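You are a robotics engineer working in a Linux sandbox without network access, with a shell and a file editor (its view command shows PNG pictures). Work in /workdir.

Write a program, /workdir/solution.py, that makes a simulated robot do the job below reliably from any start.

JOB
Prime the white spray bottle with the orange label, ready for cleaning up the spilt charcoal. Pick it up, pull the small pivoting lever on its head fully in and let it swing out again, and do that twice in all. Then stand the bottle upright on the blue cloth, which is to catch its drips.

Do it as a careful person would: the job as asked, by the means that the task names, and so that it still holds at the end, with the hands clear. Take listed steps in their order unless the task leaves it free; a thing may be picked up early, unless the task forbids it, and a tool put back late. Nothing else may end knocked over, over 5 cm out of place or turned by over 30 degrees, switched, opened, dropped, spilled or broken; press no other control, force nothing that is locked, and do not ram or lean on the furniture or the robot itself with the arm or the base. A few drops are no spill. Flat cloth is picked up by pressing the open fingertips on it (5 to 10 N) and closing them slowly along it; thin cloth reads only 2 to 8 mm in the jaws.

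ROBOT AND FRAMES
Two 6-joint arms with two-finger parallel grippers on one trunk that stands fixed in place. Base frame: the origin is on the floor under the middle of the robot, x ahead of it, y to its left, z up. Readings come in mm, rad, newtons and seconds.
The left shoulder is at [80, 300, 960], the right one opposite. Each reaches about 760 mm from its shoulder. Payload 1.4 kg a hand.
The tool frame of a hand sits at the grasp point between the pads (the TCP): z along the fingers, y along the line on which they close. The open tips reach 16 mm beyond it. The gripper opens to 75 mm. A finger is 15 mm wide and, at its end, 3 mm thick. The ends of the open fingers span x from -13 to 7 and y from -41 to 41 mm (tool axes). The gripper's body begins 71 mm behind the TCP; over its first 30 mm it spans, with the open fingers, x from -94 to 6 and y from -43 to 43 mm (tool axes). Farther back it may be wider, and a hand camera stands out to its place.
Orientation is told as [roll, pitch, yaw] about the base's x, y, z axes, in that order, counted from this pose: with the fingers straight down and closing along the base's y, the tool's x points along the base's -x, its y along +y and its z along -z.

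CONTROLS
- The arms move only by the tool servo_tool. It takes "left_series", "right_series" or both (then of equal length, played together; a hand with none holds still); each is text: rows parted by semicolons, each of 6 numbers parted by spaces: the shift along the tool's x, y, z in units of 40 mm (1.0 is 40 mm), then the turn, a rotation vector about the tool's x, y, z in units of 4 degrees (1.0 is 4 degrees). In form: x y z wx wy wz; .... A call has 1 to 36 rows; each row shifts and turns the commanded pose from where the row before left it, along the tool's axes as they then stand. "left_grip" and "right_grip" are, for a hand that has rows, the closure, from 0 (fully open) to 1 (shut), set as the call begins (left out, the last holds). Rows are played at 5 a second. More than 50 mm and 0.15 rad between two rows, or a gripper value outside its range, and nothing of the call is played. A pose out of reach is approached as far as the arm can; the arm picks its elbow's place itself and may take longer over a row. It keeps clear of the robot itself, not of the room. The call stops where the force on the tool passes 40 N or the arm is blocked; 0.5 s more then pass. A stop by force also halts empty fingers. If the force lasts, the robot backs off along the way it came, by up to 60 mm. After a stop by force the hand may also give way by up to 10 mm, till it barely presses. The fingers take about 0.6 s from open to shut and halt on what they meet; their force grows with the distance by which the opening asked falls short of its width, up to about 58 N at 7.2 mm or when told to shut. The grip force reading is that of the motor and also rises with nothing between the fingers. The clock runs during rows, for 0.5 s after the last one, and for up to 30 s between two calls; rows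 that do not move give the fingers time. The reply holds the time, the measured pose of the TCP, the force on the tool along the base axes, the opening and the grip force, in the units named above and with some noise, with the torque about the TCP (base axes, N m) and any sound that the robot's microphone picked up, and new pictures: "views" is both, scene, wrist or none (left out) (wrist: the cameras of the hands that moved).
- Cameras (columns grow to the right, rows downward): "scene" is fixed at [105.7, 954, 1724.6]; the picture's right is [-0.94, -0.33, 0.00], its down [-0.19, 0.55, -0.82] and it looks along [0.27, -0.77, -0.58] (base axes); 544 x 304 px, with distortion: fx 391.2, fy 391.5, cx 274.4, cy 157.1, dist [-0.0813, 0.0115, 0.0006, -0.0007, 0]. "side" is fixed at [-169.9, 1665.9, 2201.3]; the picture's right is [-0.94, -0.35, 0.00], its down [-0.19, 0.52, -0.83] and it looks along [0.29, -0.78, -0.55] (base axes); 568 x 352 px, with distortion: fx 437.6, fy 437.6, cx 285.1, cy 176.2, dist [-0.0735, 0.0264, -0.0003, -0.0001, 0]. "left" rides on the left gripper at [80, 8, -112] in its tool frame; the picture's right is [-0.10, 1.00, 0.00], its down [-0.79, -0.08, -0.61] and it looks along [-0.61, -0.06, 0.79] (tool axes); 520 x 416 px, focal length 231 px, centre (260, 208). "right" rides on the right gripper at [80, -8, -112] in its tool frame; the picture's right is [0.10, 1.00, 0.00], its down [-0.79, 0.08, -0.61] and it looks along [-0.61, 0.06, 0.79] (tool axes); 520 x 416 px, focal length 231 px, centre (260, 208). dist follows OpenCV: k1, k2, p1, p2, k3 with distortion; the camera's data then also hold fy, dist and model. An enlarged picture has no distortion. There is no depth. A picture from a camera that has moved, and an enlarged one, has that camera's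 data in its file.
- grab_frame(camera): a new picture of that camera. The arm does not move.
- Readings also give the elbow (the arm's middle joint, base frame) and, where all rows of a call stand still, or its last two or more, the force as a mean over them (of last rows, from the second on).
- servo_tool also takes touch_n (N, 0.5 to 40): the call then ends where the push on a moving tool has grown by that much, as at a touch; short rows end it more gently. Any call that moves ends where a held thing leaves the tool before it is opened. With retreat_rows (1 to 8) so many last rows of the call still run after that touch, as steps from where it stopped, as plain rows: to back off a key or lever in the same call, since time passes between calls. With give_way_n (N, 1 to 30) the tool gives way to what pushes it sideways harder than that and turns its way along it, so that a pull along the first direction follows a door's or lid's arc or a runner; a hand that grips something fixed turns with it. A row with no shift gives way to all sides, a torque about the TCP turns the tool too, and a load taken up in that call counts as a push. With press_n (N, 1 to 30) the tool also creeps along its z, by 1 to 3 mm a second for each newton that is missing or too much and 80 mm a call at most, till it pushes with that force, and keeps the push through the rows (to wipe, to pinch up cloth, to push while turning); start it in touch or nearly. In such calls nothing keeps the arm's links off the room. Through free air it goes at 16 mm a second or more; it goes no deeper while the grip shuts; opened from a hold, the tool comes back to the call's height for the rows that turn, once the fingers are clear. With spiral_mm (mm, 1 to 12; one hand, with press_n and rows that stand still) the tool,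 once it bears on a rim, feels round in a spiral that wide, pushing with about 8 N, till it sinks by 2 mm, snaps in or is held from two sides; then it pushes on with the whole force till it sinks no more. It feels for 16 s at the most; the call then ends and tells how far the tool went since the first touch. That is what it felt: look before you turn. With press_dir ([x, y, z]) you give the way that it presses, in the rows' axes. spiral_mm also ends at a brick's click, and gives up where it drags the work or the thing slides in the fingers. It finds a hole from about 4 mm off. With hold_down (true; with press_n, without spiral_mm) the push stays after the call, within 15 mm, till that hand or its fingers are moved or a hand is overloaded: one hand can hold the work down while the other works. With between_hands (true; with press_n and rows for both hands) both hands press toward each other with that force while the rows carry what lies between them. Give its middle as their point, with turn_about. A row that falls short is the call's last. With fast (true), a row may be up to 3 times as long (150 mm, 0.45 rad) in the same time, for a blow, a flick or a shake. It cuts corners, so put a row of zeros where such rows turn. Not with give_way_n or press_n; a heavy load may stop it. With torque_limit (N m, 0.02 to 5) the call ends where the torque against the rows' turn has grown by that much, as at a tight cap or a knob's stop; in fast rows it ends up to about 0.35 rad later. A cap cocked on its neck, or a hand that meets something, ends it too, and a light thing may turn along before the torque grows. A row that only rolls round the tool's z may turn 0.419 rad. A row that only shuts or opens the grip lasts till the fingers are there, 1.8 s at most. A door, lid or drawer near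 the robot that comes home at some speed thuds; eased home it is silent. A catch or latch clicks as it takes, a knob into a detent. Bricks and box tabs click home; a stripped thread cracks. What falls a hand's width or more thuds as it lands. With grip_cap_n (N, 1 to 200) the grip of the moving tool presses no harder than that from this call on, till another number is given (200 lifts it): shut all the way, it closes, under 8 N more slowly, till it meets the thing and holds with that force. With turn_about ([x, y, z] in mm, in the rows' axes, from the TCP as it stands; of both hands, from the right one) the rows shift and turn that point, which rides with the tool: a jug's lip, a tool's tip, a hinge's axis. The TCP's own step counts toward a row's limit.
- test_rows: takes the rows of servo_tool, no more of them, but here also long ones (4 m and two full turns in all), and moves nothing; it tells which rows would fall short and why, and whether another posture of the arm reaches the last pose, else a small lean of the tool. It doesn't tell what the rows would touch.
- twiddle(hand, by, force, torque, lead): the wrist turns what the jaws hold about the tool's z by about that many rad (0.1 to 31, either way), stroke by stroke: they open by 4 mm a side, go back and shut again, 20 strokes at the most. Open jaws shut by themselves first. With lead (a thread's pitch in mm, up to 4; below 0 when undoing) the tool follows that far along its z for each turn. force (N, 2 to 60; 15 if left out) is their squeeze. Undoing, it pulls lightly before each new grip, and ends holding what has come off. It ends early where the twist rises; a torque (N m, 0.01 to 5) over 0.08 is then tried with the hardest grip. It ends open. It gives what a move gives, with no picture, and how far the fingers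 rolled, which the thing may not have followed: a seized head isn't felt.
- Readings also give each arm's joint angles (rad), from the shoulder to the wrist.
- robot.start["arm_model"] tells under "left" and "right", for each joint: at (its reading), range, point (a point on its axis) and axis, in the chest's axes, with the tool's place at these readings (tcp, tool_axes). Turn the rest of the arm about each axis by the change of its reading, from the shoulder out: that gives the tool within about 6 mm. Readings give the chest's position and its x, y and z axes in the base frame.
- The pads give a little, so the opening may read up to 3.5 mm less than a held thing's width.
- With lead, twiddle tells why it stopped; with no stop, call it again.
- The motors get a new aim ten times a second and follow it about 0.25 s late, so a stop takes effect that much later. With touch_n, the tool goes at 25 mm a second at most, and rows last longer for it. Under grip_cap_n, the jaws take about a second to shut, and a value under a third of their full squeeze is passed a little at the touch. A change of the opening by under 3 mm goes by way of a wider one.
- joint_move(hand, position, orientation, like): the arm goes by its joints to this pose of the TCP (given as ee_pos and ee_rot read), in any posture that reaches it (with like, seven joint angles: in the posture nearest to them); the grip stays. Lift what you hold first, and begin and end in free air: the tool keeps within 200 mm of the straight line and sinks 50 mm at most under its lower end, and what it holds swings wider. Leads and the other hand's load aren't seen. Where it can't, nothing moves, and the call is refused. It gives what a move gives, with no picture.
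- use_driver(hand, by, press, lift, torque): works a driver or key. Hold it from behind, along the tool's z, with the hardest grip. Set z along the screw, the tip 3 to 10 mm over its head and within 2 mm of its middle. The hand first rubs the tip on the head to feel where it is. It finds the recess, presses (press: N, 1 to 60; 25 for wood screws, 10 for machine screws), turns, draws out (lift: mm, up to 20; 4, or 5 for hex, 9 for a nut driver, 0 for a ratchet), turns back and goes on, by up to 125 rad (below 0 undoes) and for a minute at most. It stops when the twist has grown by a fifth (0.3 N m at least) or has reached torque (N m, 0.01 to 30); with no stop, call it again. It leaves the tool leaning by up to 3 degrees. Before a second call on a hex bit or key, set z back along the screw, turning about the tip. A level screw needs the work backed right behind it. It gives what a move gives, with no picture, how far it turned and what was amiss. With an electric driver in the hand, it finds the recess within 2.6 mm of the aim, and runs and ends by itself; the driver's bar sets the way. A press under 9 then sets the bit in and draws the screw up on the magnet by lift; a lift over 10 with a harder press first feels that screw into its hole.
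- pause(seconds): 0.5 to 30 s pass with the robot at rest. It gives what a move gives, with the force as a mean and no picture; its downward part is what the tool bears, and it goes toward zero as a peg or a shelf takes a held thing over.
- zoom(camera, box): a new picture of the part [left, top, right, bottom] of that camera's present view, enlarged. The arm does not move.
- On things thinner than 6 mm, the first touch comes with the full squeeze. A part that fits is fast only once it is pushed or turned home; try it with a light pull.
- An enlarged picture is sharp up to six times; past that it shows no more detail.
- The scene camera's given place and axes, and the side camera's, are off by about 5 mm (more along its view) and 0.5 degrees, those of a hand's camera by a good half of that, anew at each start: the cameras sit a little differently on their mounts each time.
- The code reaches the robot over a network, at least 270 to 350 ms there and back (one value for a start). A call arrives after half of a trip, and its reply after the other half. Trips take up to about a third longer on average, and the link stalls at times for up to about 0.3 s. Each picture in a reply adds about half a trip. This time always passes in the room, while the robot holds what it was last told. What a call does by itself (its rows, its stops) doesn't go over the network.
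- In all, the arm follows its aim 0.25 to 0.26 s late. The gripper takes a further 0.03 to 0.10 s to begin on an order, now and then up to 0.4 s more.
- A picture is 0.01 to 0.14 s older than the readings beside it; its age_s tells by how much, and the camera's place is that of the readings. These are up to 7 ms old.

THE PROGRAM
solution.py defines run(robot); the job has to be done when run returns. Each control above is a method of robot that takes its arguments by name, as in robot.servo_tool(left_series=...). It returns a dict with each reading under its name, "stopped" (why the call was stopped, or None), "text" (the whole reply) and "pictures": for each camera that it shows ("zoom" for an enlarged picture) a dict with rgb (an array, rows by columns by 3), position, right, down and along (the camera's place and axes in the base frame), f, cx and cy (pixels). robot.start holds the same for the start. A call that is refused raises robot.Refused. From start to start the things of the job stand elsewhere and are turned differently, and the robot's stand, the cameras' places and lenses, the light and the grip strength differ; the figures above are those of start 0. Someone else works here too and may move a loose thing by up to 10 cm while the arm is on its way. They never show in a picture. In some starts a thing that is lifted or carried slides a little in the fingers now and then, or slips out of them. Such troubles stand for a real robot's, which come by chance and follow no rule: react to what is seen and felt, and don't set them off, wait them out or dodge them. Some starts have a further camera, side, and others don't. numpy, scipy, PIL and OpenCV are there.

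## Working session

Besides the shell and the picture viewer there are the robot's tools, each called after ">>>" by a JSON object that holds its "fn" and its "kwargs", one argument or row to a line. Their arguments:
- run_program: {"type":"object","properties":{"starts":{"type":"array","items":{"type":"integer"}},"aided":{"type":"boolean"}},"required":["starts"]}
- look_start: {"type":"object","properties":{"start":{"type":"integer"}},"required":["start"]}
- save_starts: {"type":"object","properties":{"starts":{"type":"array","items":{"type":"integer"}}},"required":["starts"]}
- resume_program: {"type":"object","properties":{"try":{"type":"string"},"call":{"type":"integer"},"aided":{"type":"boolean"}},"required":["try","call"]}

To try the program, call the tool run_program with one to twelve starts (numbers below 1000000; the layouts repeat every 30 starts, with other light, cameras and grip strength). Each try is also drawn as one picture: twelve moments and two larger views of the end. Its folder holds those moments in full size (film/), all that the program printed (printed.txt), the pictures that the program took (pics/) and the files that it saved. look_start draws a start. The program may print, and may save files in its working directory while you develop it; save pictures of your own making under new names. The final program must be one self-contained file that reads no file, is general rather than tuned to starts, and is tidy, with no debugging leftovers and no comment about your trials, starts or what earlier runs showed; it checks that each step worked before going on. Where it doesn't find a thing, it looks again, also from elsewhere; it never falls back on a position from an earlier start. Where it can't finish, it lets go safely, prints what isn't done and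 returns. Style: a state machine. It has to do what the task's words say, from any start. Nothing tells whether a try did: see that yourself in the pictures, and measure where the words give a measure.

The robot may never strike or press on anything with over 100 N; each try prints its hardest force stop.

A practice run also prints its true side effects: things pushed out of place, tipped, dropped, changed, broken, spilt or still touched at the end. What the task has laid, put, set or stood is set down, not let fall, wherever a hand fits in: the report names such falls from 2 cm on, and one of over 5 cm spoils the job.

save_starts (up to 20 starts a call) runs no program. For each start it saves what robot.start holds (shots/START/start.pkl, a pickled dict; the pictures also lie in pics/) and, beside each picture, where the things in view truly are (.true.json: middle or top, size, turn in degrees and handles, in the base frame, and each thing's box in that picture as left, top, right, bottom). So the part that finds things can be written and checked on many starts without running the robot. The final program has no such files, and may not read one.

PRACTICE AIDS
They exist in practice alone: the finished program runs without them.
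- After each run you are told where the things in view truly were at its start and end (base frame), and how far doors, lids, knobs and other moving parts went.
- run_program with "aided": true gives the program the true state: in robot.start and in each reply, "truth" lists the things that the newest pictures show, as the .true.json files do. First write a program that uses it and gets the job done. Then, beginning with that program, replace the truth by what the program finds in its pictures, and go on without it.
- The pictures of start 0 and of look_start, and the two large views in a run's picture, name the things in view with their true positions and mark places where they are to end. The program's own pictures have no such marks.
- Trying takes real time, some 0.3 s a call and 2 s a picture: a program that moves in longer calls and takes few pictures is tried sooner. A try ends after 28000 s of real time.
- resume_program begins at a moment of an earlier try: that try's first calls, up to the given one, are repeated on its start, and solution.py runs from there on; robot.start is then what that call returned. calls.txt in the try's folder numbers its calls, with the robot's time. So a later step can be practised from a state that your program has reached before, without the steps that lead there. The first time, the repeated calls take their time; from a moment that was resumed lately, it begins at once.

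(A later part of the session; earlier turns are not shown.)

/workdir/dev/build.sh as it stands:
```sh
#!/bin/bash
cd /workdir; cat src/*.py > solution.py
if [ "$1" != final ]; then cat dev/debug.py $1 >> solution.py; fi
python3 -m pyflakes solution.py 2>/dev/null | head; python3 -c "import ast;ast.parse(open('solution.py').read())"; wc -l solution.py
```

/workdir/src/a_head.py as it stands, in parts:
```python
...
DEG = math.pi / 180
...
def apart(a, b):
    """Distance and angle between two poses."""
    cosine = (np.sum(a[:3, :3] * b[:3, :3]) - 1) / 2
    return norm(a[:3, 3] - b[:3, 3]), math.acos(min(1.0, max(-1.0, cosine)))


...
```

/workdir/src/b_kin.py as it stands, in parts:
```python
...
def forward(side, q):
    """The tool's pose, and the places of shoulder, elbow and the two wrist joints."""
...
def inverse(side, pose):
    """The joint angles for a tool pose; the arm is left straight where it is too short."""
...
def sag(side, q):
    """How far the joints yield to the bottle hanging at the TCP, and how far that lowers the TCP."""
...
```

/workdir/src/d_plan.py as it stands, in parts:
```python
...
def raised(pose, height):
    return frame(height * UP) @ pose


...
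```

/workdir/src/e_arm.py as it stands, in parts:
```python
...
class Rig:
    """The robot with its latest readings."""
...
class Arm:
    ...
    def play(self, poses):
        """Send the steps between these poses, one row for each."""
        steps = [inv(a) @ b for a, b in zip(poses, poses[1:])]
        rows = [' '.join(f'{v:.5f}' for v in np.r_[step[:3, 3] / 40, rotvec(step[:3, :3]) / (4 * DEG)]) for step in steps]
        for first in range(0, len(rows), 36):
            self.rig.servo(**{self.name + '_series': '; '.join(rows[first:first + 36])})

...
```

>>> {"fn": "run_program", "kwargs": {
  "starts": [30,47],
  "aided": true
}}

```text
start 30: the program ran to its end; ended at 96 s after 61 calls; force stops 0; side effects: none; picture: runs/013_start30/film.png
truly, at the start (base frame, mm): spray bottle middle [583.0, -126.0, 1045.0], turned -152.0 degrees; spray bottle trigger middle [616.0, -109.0, 1135.0], turned to -0.0 degrees (shut 0.0, open 20.0); face cloth middle [572.0, 78.0, 913.0], its own corners [[441.0, 199.0, 913.0], [449.0, -44.0, 914.0], [695.0, -37.0, 913.0], [687.0, 205.0, 914.0]], 100% lying open; pill box's Monday lid middle [422.0, 446.0, 784.0], turned to -0.0 degrees (shut 0.0, open 125.0); pill box's Tuesday lid middle [448.0, 445.0, 784.0], turned to -0.0 degrees (shut 0.0, open 125.0); pill box's Wednesday lid middle [474.0, 443.0, 784.0], turned to -0.0 degrees (shut 0.0, open 125.0); pill box's Thursday lid middle [500.0, 441.0, 784.0], turned to -0.0 degrees (shut 0.0, open 125.0); pill box middle [500.0, 442.0, 771.0], turned -4.0 degrees; pill box's Friday lid middle [526.0, 439.0, 784.0], turned to -0.0 degrees (shut 0.0, open 125.0); pill box's Saturday lid middle [552.0, 437.0, 784.0], turned to -0.0 degrees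 (shut 0.0, open 125.0); pill box's Sunday lid middle [578.0, 436.0, 784.0], turned to -0.0 degrees (shut 0.0, open 125.0); kitchen scale tare button middle [450.0, 581.0, 779.0], slid to -0.0 (shut 0.0, open 2.0); kitchen scale middle [540.0, 630.0, 769.0], turned -94.0 degrees
truly, at the end (base frame, mm): spray bottle middle [571.0, 76.0, 1048.0], turned -120.0 degrees; spray bottle trigger middle [587.0, 108.0, 1139.0], turned to -0.0 degrees (shut 0.0, open 20.0); face cloth middle [572.0, 78.0, 913.0], its own corners [[441.0, 199.0, 913.0], [449.0, -44.0, 914.0], [695.0, -37.0, 913.0], [687.0, 205.0, 914.0]], 100% lying open; pill box's Monday lid middle [422.0, 446.0, 784.0], turned to -0.0 degrees (shut 0.0, open 125.0); pill box's Tuesday lid middle [448.0, 445.0, 784.0], turned to -0.0 degrees (shut 0.0, open 125.0)
truly, parts that move: spray bottle trigger turns from 0 (shut) to 20 (open) degrees: -0 at the start, -0 to 20 on the way, -0 at the end; pill box's Monday lid turns from 0 (shut) to 125 (open) degrees: -0 at the start, -0 to -0 on the way, -0 at the end; pill box's Tuesday lid turns from 0 (shut) to 125 (open) degrees: -0 at the start, -0 to -0 on the way, -0 at the end; pill box's Wednesday lid turns from 0 (shut) to 125 (open) degrees: -0 at the start, -0 to -0 on the way, -0 at the end; pill box's Thursday lid turns from 0 (shut) to 125 (open) degrees: -0 at the start, -0 to -0 on the way, -0 at the end; pill box's Friday lid turns from 0 (shut) to 125 (open) degrees: -0 at the start, -0 to -0 on the way, -0 at the end; pill box's Saturday lid turns from 0 (shut) to 125 (open) degrees: -0 at the start, -0 to -0 on the way, -0 at the end; pill box's Sunday lid turns from 0 (shut) to 125 (open) degrees: -0 at the start, -0 to -0 on the way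, -0 at the end
Done: the bottle is primed and stands on the cloth.

start 47: the program ran to its end; ended at 210 s after 130 calls; force stops 0; side effects: none; picture: runs/013_start47/film.png
truly, at the start (base frame, mm): spray bottle middle [524.0, -162.0, 1045.0], turned 22.0 degrees; spray bottle trigger middle [490.0, -176.0, 1135.0], turned to -0.0 degrees (shut 0.0, open 20.0); face cloth middle [572.0, 128.0, 913.0], its own corners [[441.0, 249.0, 913.0], [449.0, 6.0, 914.0], [695.0, 13.0, 913.0], [687.0, 255.0, 914.0]], 100% lying open; pill box's Monday lid middle [422.0, 496.0, 784.0], turned to -0.0 degrees (shut 0.0, open 125.0); pill box's Tuesday lid middle [448.0, 495.0, 784.0], turned to -0.0 degrees (shut 0.0, open 125.0); pill box's Wednesday lid middle [474.0, 493.0, 784.0], turned to -0.0 degrees (shut 0.0, open 125.0); pill box middle [500.0, 492.0, 771.0], turned -4.0 degrees; top sink unit drawer middle [626.0, 52.0, 779.0], slid to 0.0 (shut 0.0, open 475.0)
truly, at the end (base frame, mm): spray bottle middle [565.0, 95.0, 1048.0], turned 58.0 degrees; spray bottle trigger middle [546.0, 64.0, 1139.0], turned to -0.0 degrees (shut 0.0, open 20.0); face cloth middle [572.0, 128.0, 913.0], its own corners [[441.0, 249.0, 913.0], [449.0, 6.0, 914.0], [695.0, 13.0, 913.0], [687.0, 255.0, 914.0]], 100% lying open; pill box's Monday lid middle [422.0, 496.0, 784.0], turned to -0.0 degrees (shut 0.0, open 125.0); pill box's Tuesday lid middle [448.0, 495.0, 784.0], turned to -0.0 degrees (shut 0.0, open 125.0); pill box middle [500.0, 492.0, 771.0], turned -4.0 degrees
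truly, parts that move: spray bottle trigger turns from 0 (shut) to 20 (open) degrees: -0 at the start, -0 to 20 on the way, -0 at the end; pill box's Monday lid turns from 0 (shut) to 125 (open) degrees: -0 at the start, -0 to -0 on the way, -0 at the end; pill box's Tuesday lid turns from 0 (shut) to 125 (open) degrees: -0 at the start, -0 to -0 on the way, -0 at the end; pill box's Wednesday lid turns from 0 (shut) to 125 (open) degrees: -0 at the start, -0 to -0 on the way, -0 at the end; top sink unit drawer slides from 0 (shut) to 475 (open) mm: 0 at the start, 0 to 0 on the way, 0 at the end
LIFT: stopped in row 12 (right hand): the arm was blocked; the commanded pose is now the measured one
LIFT: stopped in row 12 (right hand): the arm was blocked; the commanded pose is now the measured one
LIFT: the bottle slipped out of the fingers
LIFT: stopped in row 12 (right hand): the arm was blocked; the commanded pose is now the measured one
Done: the bottle is primed and stands on the cloth.
```

```bash
cd /workdir; wc -l src/*; cat runs/013_start30/log.txt | cut -c1-150 | grep -v "^  #.*sight" | head -120
```

```text
   83 src/a_head.py
   76 src/b_kin.py
  323 src/c_vis.py
  198 src/d_plan.py
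  102 src/e_arm.py
  306 src/f_job.py
 1088 total
READY bottle None cloth None
  #0 search 1 0.88 [599 -157 907 yaw 24 tilt -0.3 0.2]
  #0 search 1 0.54 [576 -108 909 yaw 39 tilt -0.2 0.2]
  #1 3s l 5 rows  [283 326 1026 yaw -155 dip 88.8 roll -0.5] open 75.1 74.8 F 1 -1 -3 0.0  
    TRUE [583.0, -126.0, 1045.0] -152.0 -0.0
  #2 6s l 12 rows  [320 312 1158 yaw 0 dip 9.4 roll 0.5] open 75.1 74.8 F 0 -1 3 0.1  
    TRUE [583.0, -126.0, 1045.0] -152.0 -0.0
  #3 8s r 6 rows  [284 -328 1027 yaw -164 dip 88.9 roll -0.3] open 75.1 74.8 F 0 2 -3 0.0  
    TRUE [583.0, -126.0, 1045.0] -152.0 -0.0
  #4 11s r 12 rows  [319 -313 1152 yaw -0 dip 9.4 roll -0.5] open 75.1 74.8 F 0 2 2 0.0  
    TRUE [583.0, -126.0, 1045.0] -152.0 -0.0
SURVEY bottle [599 -157 907 yaw 24 tilt -0.3 0.2] cloth None
    TRUE [583.0, -126.0, 1045.0] -152.0 -0.0
    TRUE [583.0, -126.0, 1045.0] -152.0 -0.0
  #6 search 1 0.88 [599 -157 907 yaw 24 tilt -0.3 0.2]
  #6 search 1 0.54 [575 -108 907 yaw 23 tilt -0.1 0.3]
    TRUE [583.0, -126.0, 1045.0] -152.0 -0.0
  #7 search 1 0.97 [591 -144 916 yaw 26 tilt -0.4 0.6]
PICK bottle [591 -144 916 yaw 26 tilt -0.4 0.6] cloth 580 78
  #8 17s r 7 rows  [484 -195 1176 yaw 25 dip 6.1 roll 0.1] open 75.1 74.8 F -6 -2 -5 0.0  
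    TRUE [583.0, -126.0, 1045.0] -152.0 -0.0
    TRUE [583.0, -126.0, 1045.0] -152.0 -0.0
     tcp in bottle [-118 -14 287 yaw -2 dip 7.8 roll 2.2] bottle [594 -134 892 yaw 28 tilt -2.4 1.2]
  #10 18s r 2 rows  [485 -179 1159 yaw 28 dip 4.1 roll -2.1] open 75.1 74.8 F 2 -0 3 0.0  
    TRUE [583.0, -126.0, 1045.0] -152.0 -0.0
    TRUE [583.0, -126.0, 1045.0] -152.0 -0.0
     tcp in bottle [-113 1 268 yaw 0 dip 4.4 roll 0.2] bottle [592 -136 893 yaw 28 tilt -1.4 1.9]
  #12 21s r 4 rows  [528 -153 1144 yaw 28 dip 5.9 roll -2.5] open 75.1 74.8 F -2 -0 -1 0.1  
    TRUE [583.0, -126.0, 1045.0] -152.0 -0.0
    TRUE [583.0, -126.0, 1045.0] -152.0 -0.0
     tcp in bottle [-63 4 250 yaw -0 dip 6.0 roll 0.5] bottle [593 -138 895 yaw 28 tilt -1.5 2.6]
  #14 22s r 1 rows  [534 -154 1158 yaw 28 dip 5.0 roll -3.3] open 75.1 74.8 F -7 -2 -5 0.0  
    TRUE [583.0, -126.0, 1045.0] -152.0 -0.0
    TRUE [583.0, -126.0, 1045.0] -152.0 -0.0
     tcp in bottle [-59 4 263 yaw -1 dip 4.9 roll -0.8] bottle [592 -139 895 yaw 29 tilt -1.0 2.3]
  #16 24s r 3 rows  [562 -145 1149 yaw 29 dip 6.5 roll -2.6] open 75.1 74.8 F -5 -1 -3 0.0  
    TRUE [583.0, -126.0, 1045.0] -152.0 -0.0
    TRUE [583.0, -126.0, 1045.0] -152.0 -0.0
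     tcp in bottle [-32 -3 252 yaw -0 dip 5.5 roll -0.1] bottle [590 -138 896 yaw 29 tilt -0.4 2.7]
  #18 26s r 1 rows  [563 -140 1153 yaw 29 dip 6.5 roll -2.7] open 75.1 74.8 F -4 -2 -3 0.2  
    TRUE [583.0, -126.0, 1045.0] -152.0 -0.0
    TRUE [583.0, -126.0, 1045.0] -152.0 -0.0
     tcp in bottle [-29 -1 256 yaw 1 dip 5.6 roll -0.1] bottle [590 -138 896 yaw 28 tilt -0.4 2.7]
  #20 28s r 3 rows  [591 -122 1146 yaw 28 dip 7.3 roll -2.5] open 75.1 74.8 F 2 -0 2 0.0  
    TRUE [583.0, -126.0, 1045.0] -152.0 -0.0
    TRUE [583.0, -126.0, 1045.0] -152.0 -0.0
     tcp in bottle [7 2 249 yaw 0 dip 7.3 roll 0.1] bottle [591 -137 898 yaw 29 tilt -1.3 2.3]
  #22 30s r 1 rows  [593 -123 1149 yaw 28 dip 6.1 roll -2.7] open 75.1 74.8 F 2 1 2 0.1  
    TRUE [583.0, -126.0, 1045.0] -152.0 -0.0
    TRUE [583.0, -126.0, 1045.0] -152.0 -0.0
     tcp in bottle [9 2 251 yaw -0 dip 6.6 roll -0.1] bottle [593 -138 898 yaw 29 tilt -1.7 2.0]
  #24 31s r 1 rows  [592 -125 1140 yaw 28 dip 6.5 roll -2.4] open 75.1 74.8 F 5 1 1 0.1  
    TRUE [583.0, -126.0, 1045.0] -152.0 -0.0
    TRUE [583.0, -126.0, 1045.0] -152.0 -0.0
     tcp in bottle [7 1 242 yaw -0 dip 7.3 roll 0.3] bottle [595 -138 898 yaw 28 tilt -2.0 2.0]
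  #26 33s r 1 rows  [590 -127 1149 yaw 28 dip 5.1 roll -2.7] open 75.1 74.8 F 5 2 1 0.0  
    TRUE [583.0, -126.0, 1045.0] -152.0 -0.0
    TRUE [583.0, -126.0, 1045.0] -152.0 -0.0
     tcp in bottle [5 1 251 yaw -0 dip 5.9 roll 0.0] bottle [595 -138 898 yaw 28 tilt -1.9 2.0]
  #28 36s r 4 rows 1.0 [590 -128 1150 yaw 28 dip 4.9 roll -2.6] open 75.1 23.8 F 3 1 1 58.5  
    TRUE [583.0, -126.0, 1045.0] -152.0 -0.0
LIFT bottle [595 -138 898 yaw 28 tilt -1.9 2.0] cloth 580 78
  #29 39s r 12 rows  [590 -127 1152 yaw 28 dip 4.3 roll -2.7] open 75.1 23.8 F 4 2 -6 57.9  
    TRUE [583.0, -126.0, 1045.0] -152.0 -0.0
     err -0 0 3 0.6 lead 84 model 85
  #30 42s r 11 rows  [587 -129 1191 yaw 28 dip 5.4 roll -2.4] open 75.1 23.8 F -0 1 -9 58.0  
    TRUE [577.0, -127.0, 1083.0] -152.0 -0.0
     err -4 -2 -4 0.4 lead 90 model 85
PRESENT bottle [590 -139 940 yaw 28 tilt -1.7 1.8] cloth 580 78
  #31 45s r 9 rows  [601 -83 1198 yaw 50 dip 4.9 roll -2.4] open 75.1 23.8 F -13 -2 -17 58.3  
    TRUE [591.0, -82.0, 1090.0] -131.0 -0.0
     err -7 -1 3 0.4 lead 74 model 76
    TRUE [591.0, -82.0, 1090.0] -131.0 -0.0
     tcp in bottle [5 -1 252 yaw 0 dip 5.5 roll -0.1] bottle [606 -91 946 yaw 50 tilt -2.2 1.0]
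PUMP bottle [606 -91 946 yaw 50 tilt -2.2 1.0] cloth 580 78
  #33 49s l 14 rows  [513 4 1145 yaw -40 dip -25.2 roll 0.8] open 75.1 23.8 F -4 3 -1 0.0  
    TRUE [591.0, -82.0, 1090.0] -131.0 -0.0
    TRUE [591.0, -82.0, 1090.0] -131.0 -0.0
     tcp in bottle [2 136 215 yaw -89 dip -28.8 roll -0.7] bottle [608 -72 922 yaw 50 tilt 1.8 -3.5]
  #35 52s l 5 rows  [570 -30 1137 yaw -42 dip -20.6 roll 1.0] open 75.1 23.8 F -8 3 -0 0.0  
    TRUE [591.0, -82.0, 1090.0] -131.0 -0.0
    TRUE [591.0, -82.0, 1090.0] -131.0 -0.0
     tcp in bottle [11 69 204 yaw -91 dip -24.6 roll -0.3] bottle [609 -69 929 yaw 50 tilt 2.0 -3.6]
  #37 54s l 3 rows  [598 -43 1135 yaw -41 dip -19.1 roll 1.6] open 75.1 23.8 F -7 4 -1 0.1  
    TRUE [591.0, -83.0, 1090.0] -131.0 -0.0
    TRUE [591.0, -83.0, 1090.0] -131.0 -0.0
     tcp in bottle [20 39 201 yaw -90 dip -22.7 roll 0.3] bottle [608 -72 932 yaw 49 tilt 2.0 -3.3]
  #39 55s l 1 rows  [599 -45 1137 yaw -41 dip -19.0 roll 1.3] open 75.1 23.8 F -8 4 0 0.0  
    TRUE [591.0, -83.0, 1091.0] -131.0 -0.0
    TRUE [591.0, -83.0, 1091.0] -131.0 -0.0
     tcp in bottle [20 37 204 yaw -90 dip -22.8 roll 0.0] bottle [607 -72 931 yaw 49 tilt 2.0 -3.4]
  #41 57s l 3 rows  [623 -69 1136 yaw -41 dip -19.2 roll 1.3] open 75.1 23.8 F -10 6 -2 0.1  
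    TRUE [592.0, -83.0, 1091.0] -131.0 -0.0
    TRUE [592.0, -83.0, 1091.0] -131.0 -0.0
     tcp in bottle [17 3 204 yaw -89 dip -23.0 roll -0.5] bottle [607 -70 932 yaw 49 tilt 1.7 -3.9]
  #43 60s l 4 rows 1.0 [620 -74 1136 yaw -41 dip -19.4 roll 0.2] open 50.3 23.8 F -4 3 -0 57.7  
    TRUE [594.0, -82.0, 1092.0] -131.0 20.0
  #44 62s l 4 rows 0.0 [624 -69 1136 yaw -41 dip -19.3 roll 0.8] open 74.6 23.8 F -3 3 -1 0.1  
    TRUE [592.0, -83.0, 1091.0] -130.0 -0.0
  #45 64s l 4 rows 1.0 [620 -74 1136 yaw -42 dip -19.4 roll 0.0] open 49.8 23.8 F -3 3 1 57.2  
    TRUE [593.0, -82.0, 1092.0] -130.0 20.0
  #46 66s l 4 rows 0.0 [623 -70 1135 yaw -41 dip -19.3 roll 0.8] open 75.1 23.8 F -4 3 1 0.0  
    TRUE [592.0, -83.0, 1091.0] -130.0 -0.0
  #47 68s l 9 rows  [536 3 1128 yaw -41 dip -18.4 roll 1.4] open 75.1 23.8 F 3 -3 -0 0.0  
    TRUE [593.0, -83.0, 1091.0] -130.0 -0.0
  #48 72s l 13 rows  [322 312 1155 yaw -0 dip 8.9 roll -0.8] open 75.1 23.8 F 1 -2 -0 0.0  
    TRUE [593.0, -83.0, 1091.0] -130.0 -0.0
DELIVER bottle [607 -70 932 yaw 49 tilt 1.7 -3.9] cloth 580 78
    TRUE [593.0, -83.0, 1091.0] -130.0 -0.0
     tcp in bottle [5 -0 252 yaw 1 dip 6.3 roll -0.5] bottle [609 -88 948 yaw 49 tilt -2.5 0.1]
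    TRUE [593.0, -83.0, 1091.0] -130.0 -0.0
    TRUE [593.0, -83.0, 1091.0] -130.0 -0.0
  #52 77s r 15 rows  [574 73 1200 yaw 60 dip 5.0 roll -2.6] open 75.1 23.8 F -10 -7 -15 58.1  
    TRUE [565.0, 73.0, 1090.0] -120.0 -0.0
     err -6 -5 6 0.1 lead 81 model 86
SET_DOWN bottle [583 69 949 yaw 60 tilt -2.5 -0.1] cloth 580 78
  #53 80s r 11 rows  [578 75 1159 yaw 60 dip 4.0 roll -3.1] open 75.1 23.8 F 9 4 -1 58.2  
    TRUE [571.0, 77.0, 1049.0] -120.0 -0.0
     err -1 -3 13 1.0 lead 75 model 87
  #54 83s r 12 rows  [578 75 1155 yaw 60 dip 4.4 roll -2.9] open 75.1 23.8 F 3 2 2 57.7  
```

```bash
cd /workdir; grep -A9 "^LIFT" runs/013_start47/log.txt | cut -c1-170 | head -70
```

```text
LIFT bottle [529 -165 917 yaw -157 tilt -1.8 -0.6] cloth 570 133
  #23 35s r 12 rows  [518 -168 1167 yaw 23 dip 3.9 roll -0.3] open 74.9 23.9 F -0 1 0 58.0 stopped in row 12 (right hand): the arm was blocked; the commanded pose is now 
    TRUE [524.0, -163.0, 1045.0] 22.0 -0.0
  SETBACK stopped in row 12 (right hand): the arm was blocked; the commanded pose is now the measured one
RECOVER bottle [529 -165 917 yaw -157 tilt -1.8 -0.6] cloth 570 133
  #24 37s r 4 rows 0.0 [518 -168 1168 yaw 23 dip 3.7 roll -0.2] open 74.9 75.2 F -0 1 -0 0.0  
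    TRUE [524.0, -162.0, 1045.0] 22.0 -0.0
  #25 40s r 8 rows  [409 -215 1173 yaw 23 dip 2.7 roll -0.3] open 74.9 75.2 F 3 2 2 0.1  
    TRUE [524.0, -162.0, 1045.0] 22.0 -0.0
  #26 42s r 5 rows  [318 -309 1152 yaw 0 dip 10.1 roll -0.4] open 74.9 75.2 F -0 0 -0 0.1  
--
LIFT bottle [528 -163 917 yaw -156 tilt -1.7 -0.7] cloth 570 133
  #39 61s r 12 rows  [520 -165 1172 yaw 24 dip 4.1 roll -0.4] open 74.9 23.9 F 0 -0 0 57.8 stopped in row 12 (right hand): the arm was blocked; the commanded pose is now 
    TRUE [524.0, -162.0, 1045.0] 22.0 -0.0
  SETBACK stopped in row 12 (right hand): the arm was blocked; the commanded pose is now the measured one
RECOVER bottle [528 -163 917 yaw -156 tilt -1.7 -0.7] cloth 570 133
  #40 63s r 4 rows 0.0 [520 -164 1172 yaw 24 dip 4.1 roll -0.4] open 74.9 74.6 F 0 -0 -0 0.0  
    TRUE [524.0, -162.0, 1045.0] 22.0 -0.0
  #41 66s r 9 rows  [412 -212 1176 yaw 23 dip 2.9 roll -0.4] open 74.9 74.6 F 4 3 3 0.0  
    TRUE [524.0, -162.0, 1045.0] 22.0 -0.0
  #42 67s r 5 rows  [318 -311 1152 yaw 0 dip 9.8 roll -0.3] open 74.9 74.6 F 0 2 3 0.1  
--
LIFT bottle [529 -164 917 yaw -157 tilt -2.0 -0.6] cloth 570 133
  #59 90s r 12 rows  [520 -166 1171 yaw 23 dip 3.2 roll -0.1] open 74.9 24.1 F 3 2 -4 57.3  
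    TRUE [524.0, -162.0, 1045.0] 22.0 -0.0
     err 0 -1 3 0.6 lead 76 model 79
  #60 93s r 11 rows  [515 -167 1276 yaw 23 dip -8.4 roll -2.3] open 74.9 0.0 F 1 -1 -2 40.0  
    TRUE [502.0, -165.0, 1045.0] 20.0 -0.0
     err -4 -1 63 12.4 lead 17 model 78
  SETBACK the bottle slipped out of the fingers
RECOVER bottle [529 -164 917 yaw -157 tilt -2.0 -0.6] cloth 570 133
  #61 95s r 4 rows 0.0 [515 -166 1278 yaw 23 dip -8.6 roll -2.3] open 74.9 74.9 F -0 0 -2 0.1  
--
LIFT bottle [503 -167 916 yaw -158 tilt -0.9 -0.3] cloth 570 133
  #76 119s r 12 rows  [499 -168 1169 yaw 22 dip 4.1 roll -0.4] open 74.9 23.7 F 0 -1 -0 57.5 stopped in row 12 (right hand): the arm was blocked; the commanded pose is no
    TRUE [503.0, -166.0, 1045.0] 21.0 -0.0
  SETBACK stopped in row 12 (right hand): the arm was blocked; the commanded pose is now the measured one
RECOVER bottle [503 -167 916 yaw -158 tilt -0.9 -0.3] cloth 570 133
  #77 122s r 4 rows 0.0 [499 -168 1170 yaw 22 dip 4.0 roll -0.5] open 74.9 75.3 F 1 0 0 0.0  
    TRUE [502.0, -166.0, 1045.0] 21.0 -0.0
  #78 124s r 9 rows  [390 -212 1175 yaw 22 dip 3.1 roll -0.4] open 74.9 75.3 F 2 2 3 0.0  
    TRUE [502.0, -166.0, 1045.0] 21.0 -0.0
  #79 126s r 5 rows  [319 -310 1149 yaw 0 dip 9.9 roll -0.4] open 74.9 75.3 F 2 1 2 0.1  
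--
LIFT bottle [505 -168 917 yaw -158 tilt -1.2 -0.6] cloth 570 133
  #98 150s r 12 rows  [498 -170 1166 yaw 22 dip 3.9 roll -0.2] open 74.9 23.9 F 4 2 -5 57.5  
    TRUE [503.0, -167.0, 1045.0] 21.0 -0.0
     err -0 -1 3 0.6 lead 75 model 77
  #99 153s r 11 rows  [494 -171 1202 yaw 22 dip 5.2 roll -0.0] open 74.9 23.9 F -4 -0 -12 57.4  
    TRUE [495.0, -168.0, 1081.0] 21.0 -0.0
     err -4 -2 -6 0.7 lead 83 model 77
PRESENT bottle [499 -169 951 yaw -158 tilt -0.8 -0.3] cloth 570 133
  #100 156s r 9 rows  [522 -92 1200 yaw 30 dip 5.8 roll 0.1] open 74.9 23.9 F -6 -3 -12 57.7  
    TRUE [523.0, -91.0, 1078.0] 28.0 -0.0
```

```bash
cd /workdir; cat > dev/x_block.py <<'EOF'
def run(robot):
    rig=Rig(robot); a=rig.arms['right']
    def cmd(goal,load,mode):
        q=inverse(-1,goal); bend,drop=sag(-1,q)
        if mode=='sag': return forward(-1,q-load*bend)[0]
        if mode=='z': return raised(goal,load*drop)
        if mode=='arm': return forward(-1,q-load*bend*[1,2,2,0,0,0])[0]
    def test(label,mode,calls):
        goal=a.pose; load=0
        for steps in calls:
            loads=load+np.r_[0,np.cumsum(steps)]; poses=[cmd(goal,l,mode) for l in loads]
            try: a.play(poses)
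            except Setback as e:
                k=int(str(e).split('row ')[1].split()[0]); p=poses[k]
                print(label,'BLOCK row',k,'of',len(steps),'load %.2f lead %.0f %.1f'%(loads[k],apart(p,a.pose)[0],apart(p,a.pose)[1]/DEG),np.round((a.joints-inverse(-1,p))/DEG,1),'moved %.1f %.1f'%(apart(goal,a.pose)[0],apart(goal,a.pose)[1]/DEG)); return
            load=loads[-1]
        p=poses[-1]; print(label,'ok load %.2f lead %.0f %.1f'%(load,apart(p,a.pose)[0],apart(p,a.pose)[1]/DEG),np.round((a.joints-inverse(-1,p))/DEG,1))
        for l in np.linspace(load,0,6)[1:]: a.play([cmd(goal,load,mode),cmd(goal,l,mode)]); load=l
    test('single','sag',[[-.1]]*15)
    test('double','sag',[[-.05]*2]*15)
    test('triple','sag',[[-.033]*3]*15)
    test('slow','sag',[[-1.5/36]*36])
    test('slow2','sag',[[-.3]*2,[-.6/36]*36])
    test('quick','sag',[[-.15]*10])
    test('zeros','sag',[[-.3]]*4+[[0]*8])
    test('z','z',[[-1.7/36]*36])
    test('arm','arm',[[-1.5/36]*36])
EOF
dev/build.sh dev/x_block.py; grep -n "#2[0-2] " runs/013_start47/log.txt | cut -c1-120
```

```text
1162 solution.py
50:  #20 29s r 1 rows  [519 -168 1168 yaw 23 dip 3.9 roll -0.1] open 74.9 74.8 F 3 2 -0 0.1  
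53:  #21 sight 0.62 moved 0 -0 0 / 0.3
55:  #22 32s r 4 rows 1.0 [519 -169 1167 yaw 23 dip 4.0 roll -0.2] open 74.9 23.9 F 3 2 1 58.2  
```

>>> {"fn": "resume_program", "kwargs": {
  "try": "013_start47",
  "call": 22
}}

```text
start 47: the program ran to its end; ended at 131 s after 51 calls; force stops 0; side effects: spray is still touched; picture: runs/014_start47/film.png
truly, at the start (base frame, mm): spray bottle middle [524.0, -162.0, 1045.0], turned 22.0 degrees; spray bottle trigger middle [490.0, -176.0, 1135.0], turned to -0.0 degrees (shut 0.0, open 20.0); face cloth middle [572.0, 128.0, 913.0], its own corners [[441.0, 249.0, 913.0], [449.0, 6.0, 914.0], [695.0, 13.0, 913.0], [687.0, 255.0, 914.0]], 100% lying open; pill box's Monday lid middle [422.0, 496.0, 784.0], turned to -0.0 degrees (shut 0.0, open 125.0); pill box's Tuesday lid middle [448.0, 495.0, 784.0], turned to -0.0 degrees (shut 0.0, open 125.0); pill box's Wednesday lid middle [474.0, 493.0, 784.0], turned to -0.0 degrees (shut 0.0, open 125.0); pill box middle [500.0, 492.0, 771.0], turned -4.0 degrees; top sink unit drawer middle [626.0, 52.0, 779.0], slid to 0.0 (shut 0.0, open 475.0)
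truly, at the end (base frame, mm): spray bottle middle [527.0, -160.0, 1045.0], turned 23.0 degrees; spray bottle trigger middle [492.0, -174.0, 1135.0], turned to -0.0 degrees (shut 0.0, open 20.0); face cloth middle [572.0, 128.0, 913.0], its own corners [[441.0, 249.0, 913.0], [449.0, 6.0, 914.0], [695.0, 13.0, 913.0], [687.0, 255.0, 914.0]], 100% lying open; pill box's Monday lid middle [422.0, 496.0, 784.0], turned to -0.0 degrees (shut 0.0, open 125.0); pill box's Tuesday lid middle [448.0, 495.0, 784.0], turned to -0.0 degrees (shut 0.0, open 125.0); pill box's Wednesday lid middle [474.0, 493.0, 784.0], turned to -0.0 degrees (shut 0.0, open 125.0); sponge middle [880.0, -160.0, 926.0]; pill box middle [500.0, 492.0, 771.0], turned -4.0 degrees; top sink unit drawer middle [626.0, 52.0, 779.0], slid to 0.0 (shut 0.0, open 475.0)
truly, parts that move: spray bottle trigger turns from 0 (shut) to 20 (open) degrees: -0 at the start, -0 to -0 on the way, -0 at the end; pill box's Monday lid turns from 0 (shut) to 125 (open) degrees: -0 at the start, -0 to -0 on the way, -0 at the end; pill box's Tuesday lid turns from 0 (shut) to 125 (open) degrees: -0 at the start, -0 to -0 on the way, -0 at the end; pill box's Wednesday lid turns from 0 (shut) to 125 (open) degrees: -0 at the start, -0 to -0 on the way, -0 at the end; top sink unit drawer slides from 0 (shut) to 475 (open) mm: 0 at the start, 0 to 0 on the way, 0 at the end
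single BLOCK row 1 of 1 load -1.50 lead 114 21.7 [  0.1  -3.9  -3.2 -14.6  -0.4  -0.2] moved 1.4 0.4
double BLOCK row 2 of 2 load -1.30 lead 99 18.8 [  0.   -3.2  -3.  -12.5  -0.4  -0.3] moved 1.1 0.4
triple BLOCK row 3 of 3 load -1.29 lead 98 18.5 [ -0.   -3.2  -3.  -12.2  -0.2  -0.1] moved 0.4 0.2
slow BLOCK row 36 of 36 load -1.50 lead 114 21.6 [ -0.1  -3.6  -3.6 -14.5  -0.5  -0. ] moved 1.2 0.2
slow2 BLOCK row 36 of 36 load -1.20 lead 92 17.3 [  0.1  -3.   -2.7 -11.6  -0.    0. ] moved 0.7 0.1
quick BLOCK row 10 of 10 load -1.50 lead 114 21.5 [ -0.1  -3.6  -3.7 -14.2  -0.3  -0.1] moved 1.1 0.2
zeros BLOCK row 1 of 1 load -1.20 lead 92 17.2 [ -0.1  -3.   -2.8 -11.4  -0.1  -0. ] moved 0.9 0.1
z BLOCK row 36 of 36 load -1.70 lead 131 22.6 [  0.   -4.6  -4.2 -14.3   0.1   3.4] moved 4.1 22.6
arm BLOCK row 36 of 36 load -1.50 lead 115 20.1 [ -0.   -4.2  -3.6 -12.5   0.3   1.2] moved 1.0 5.9
```

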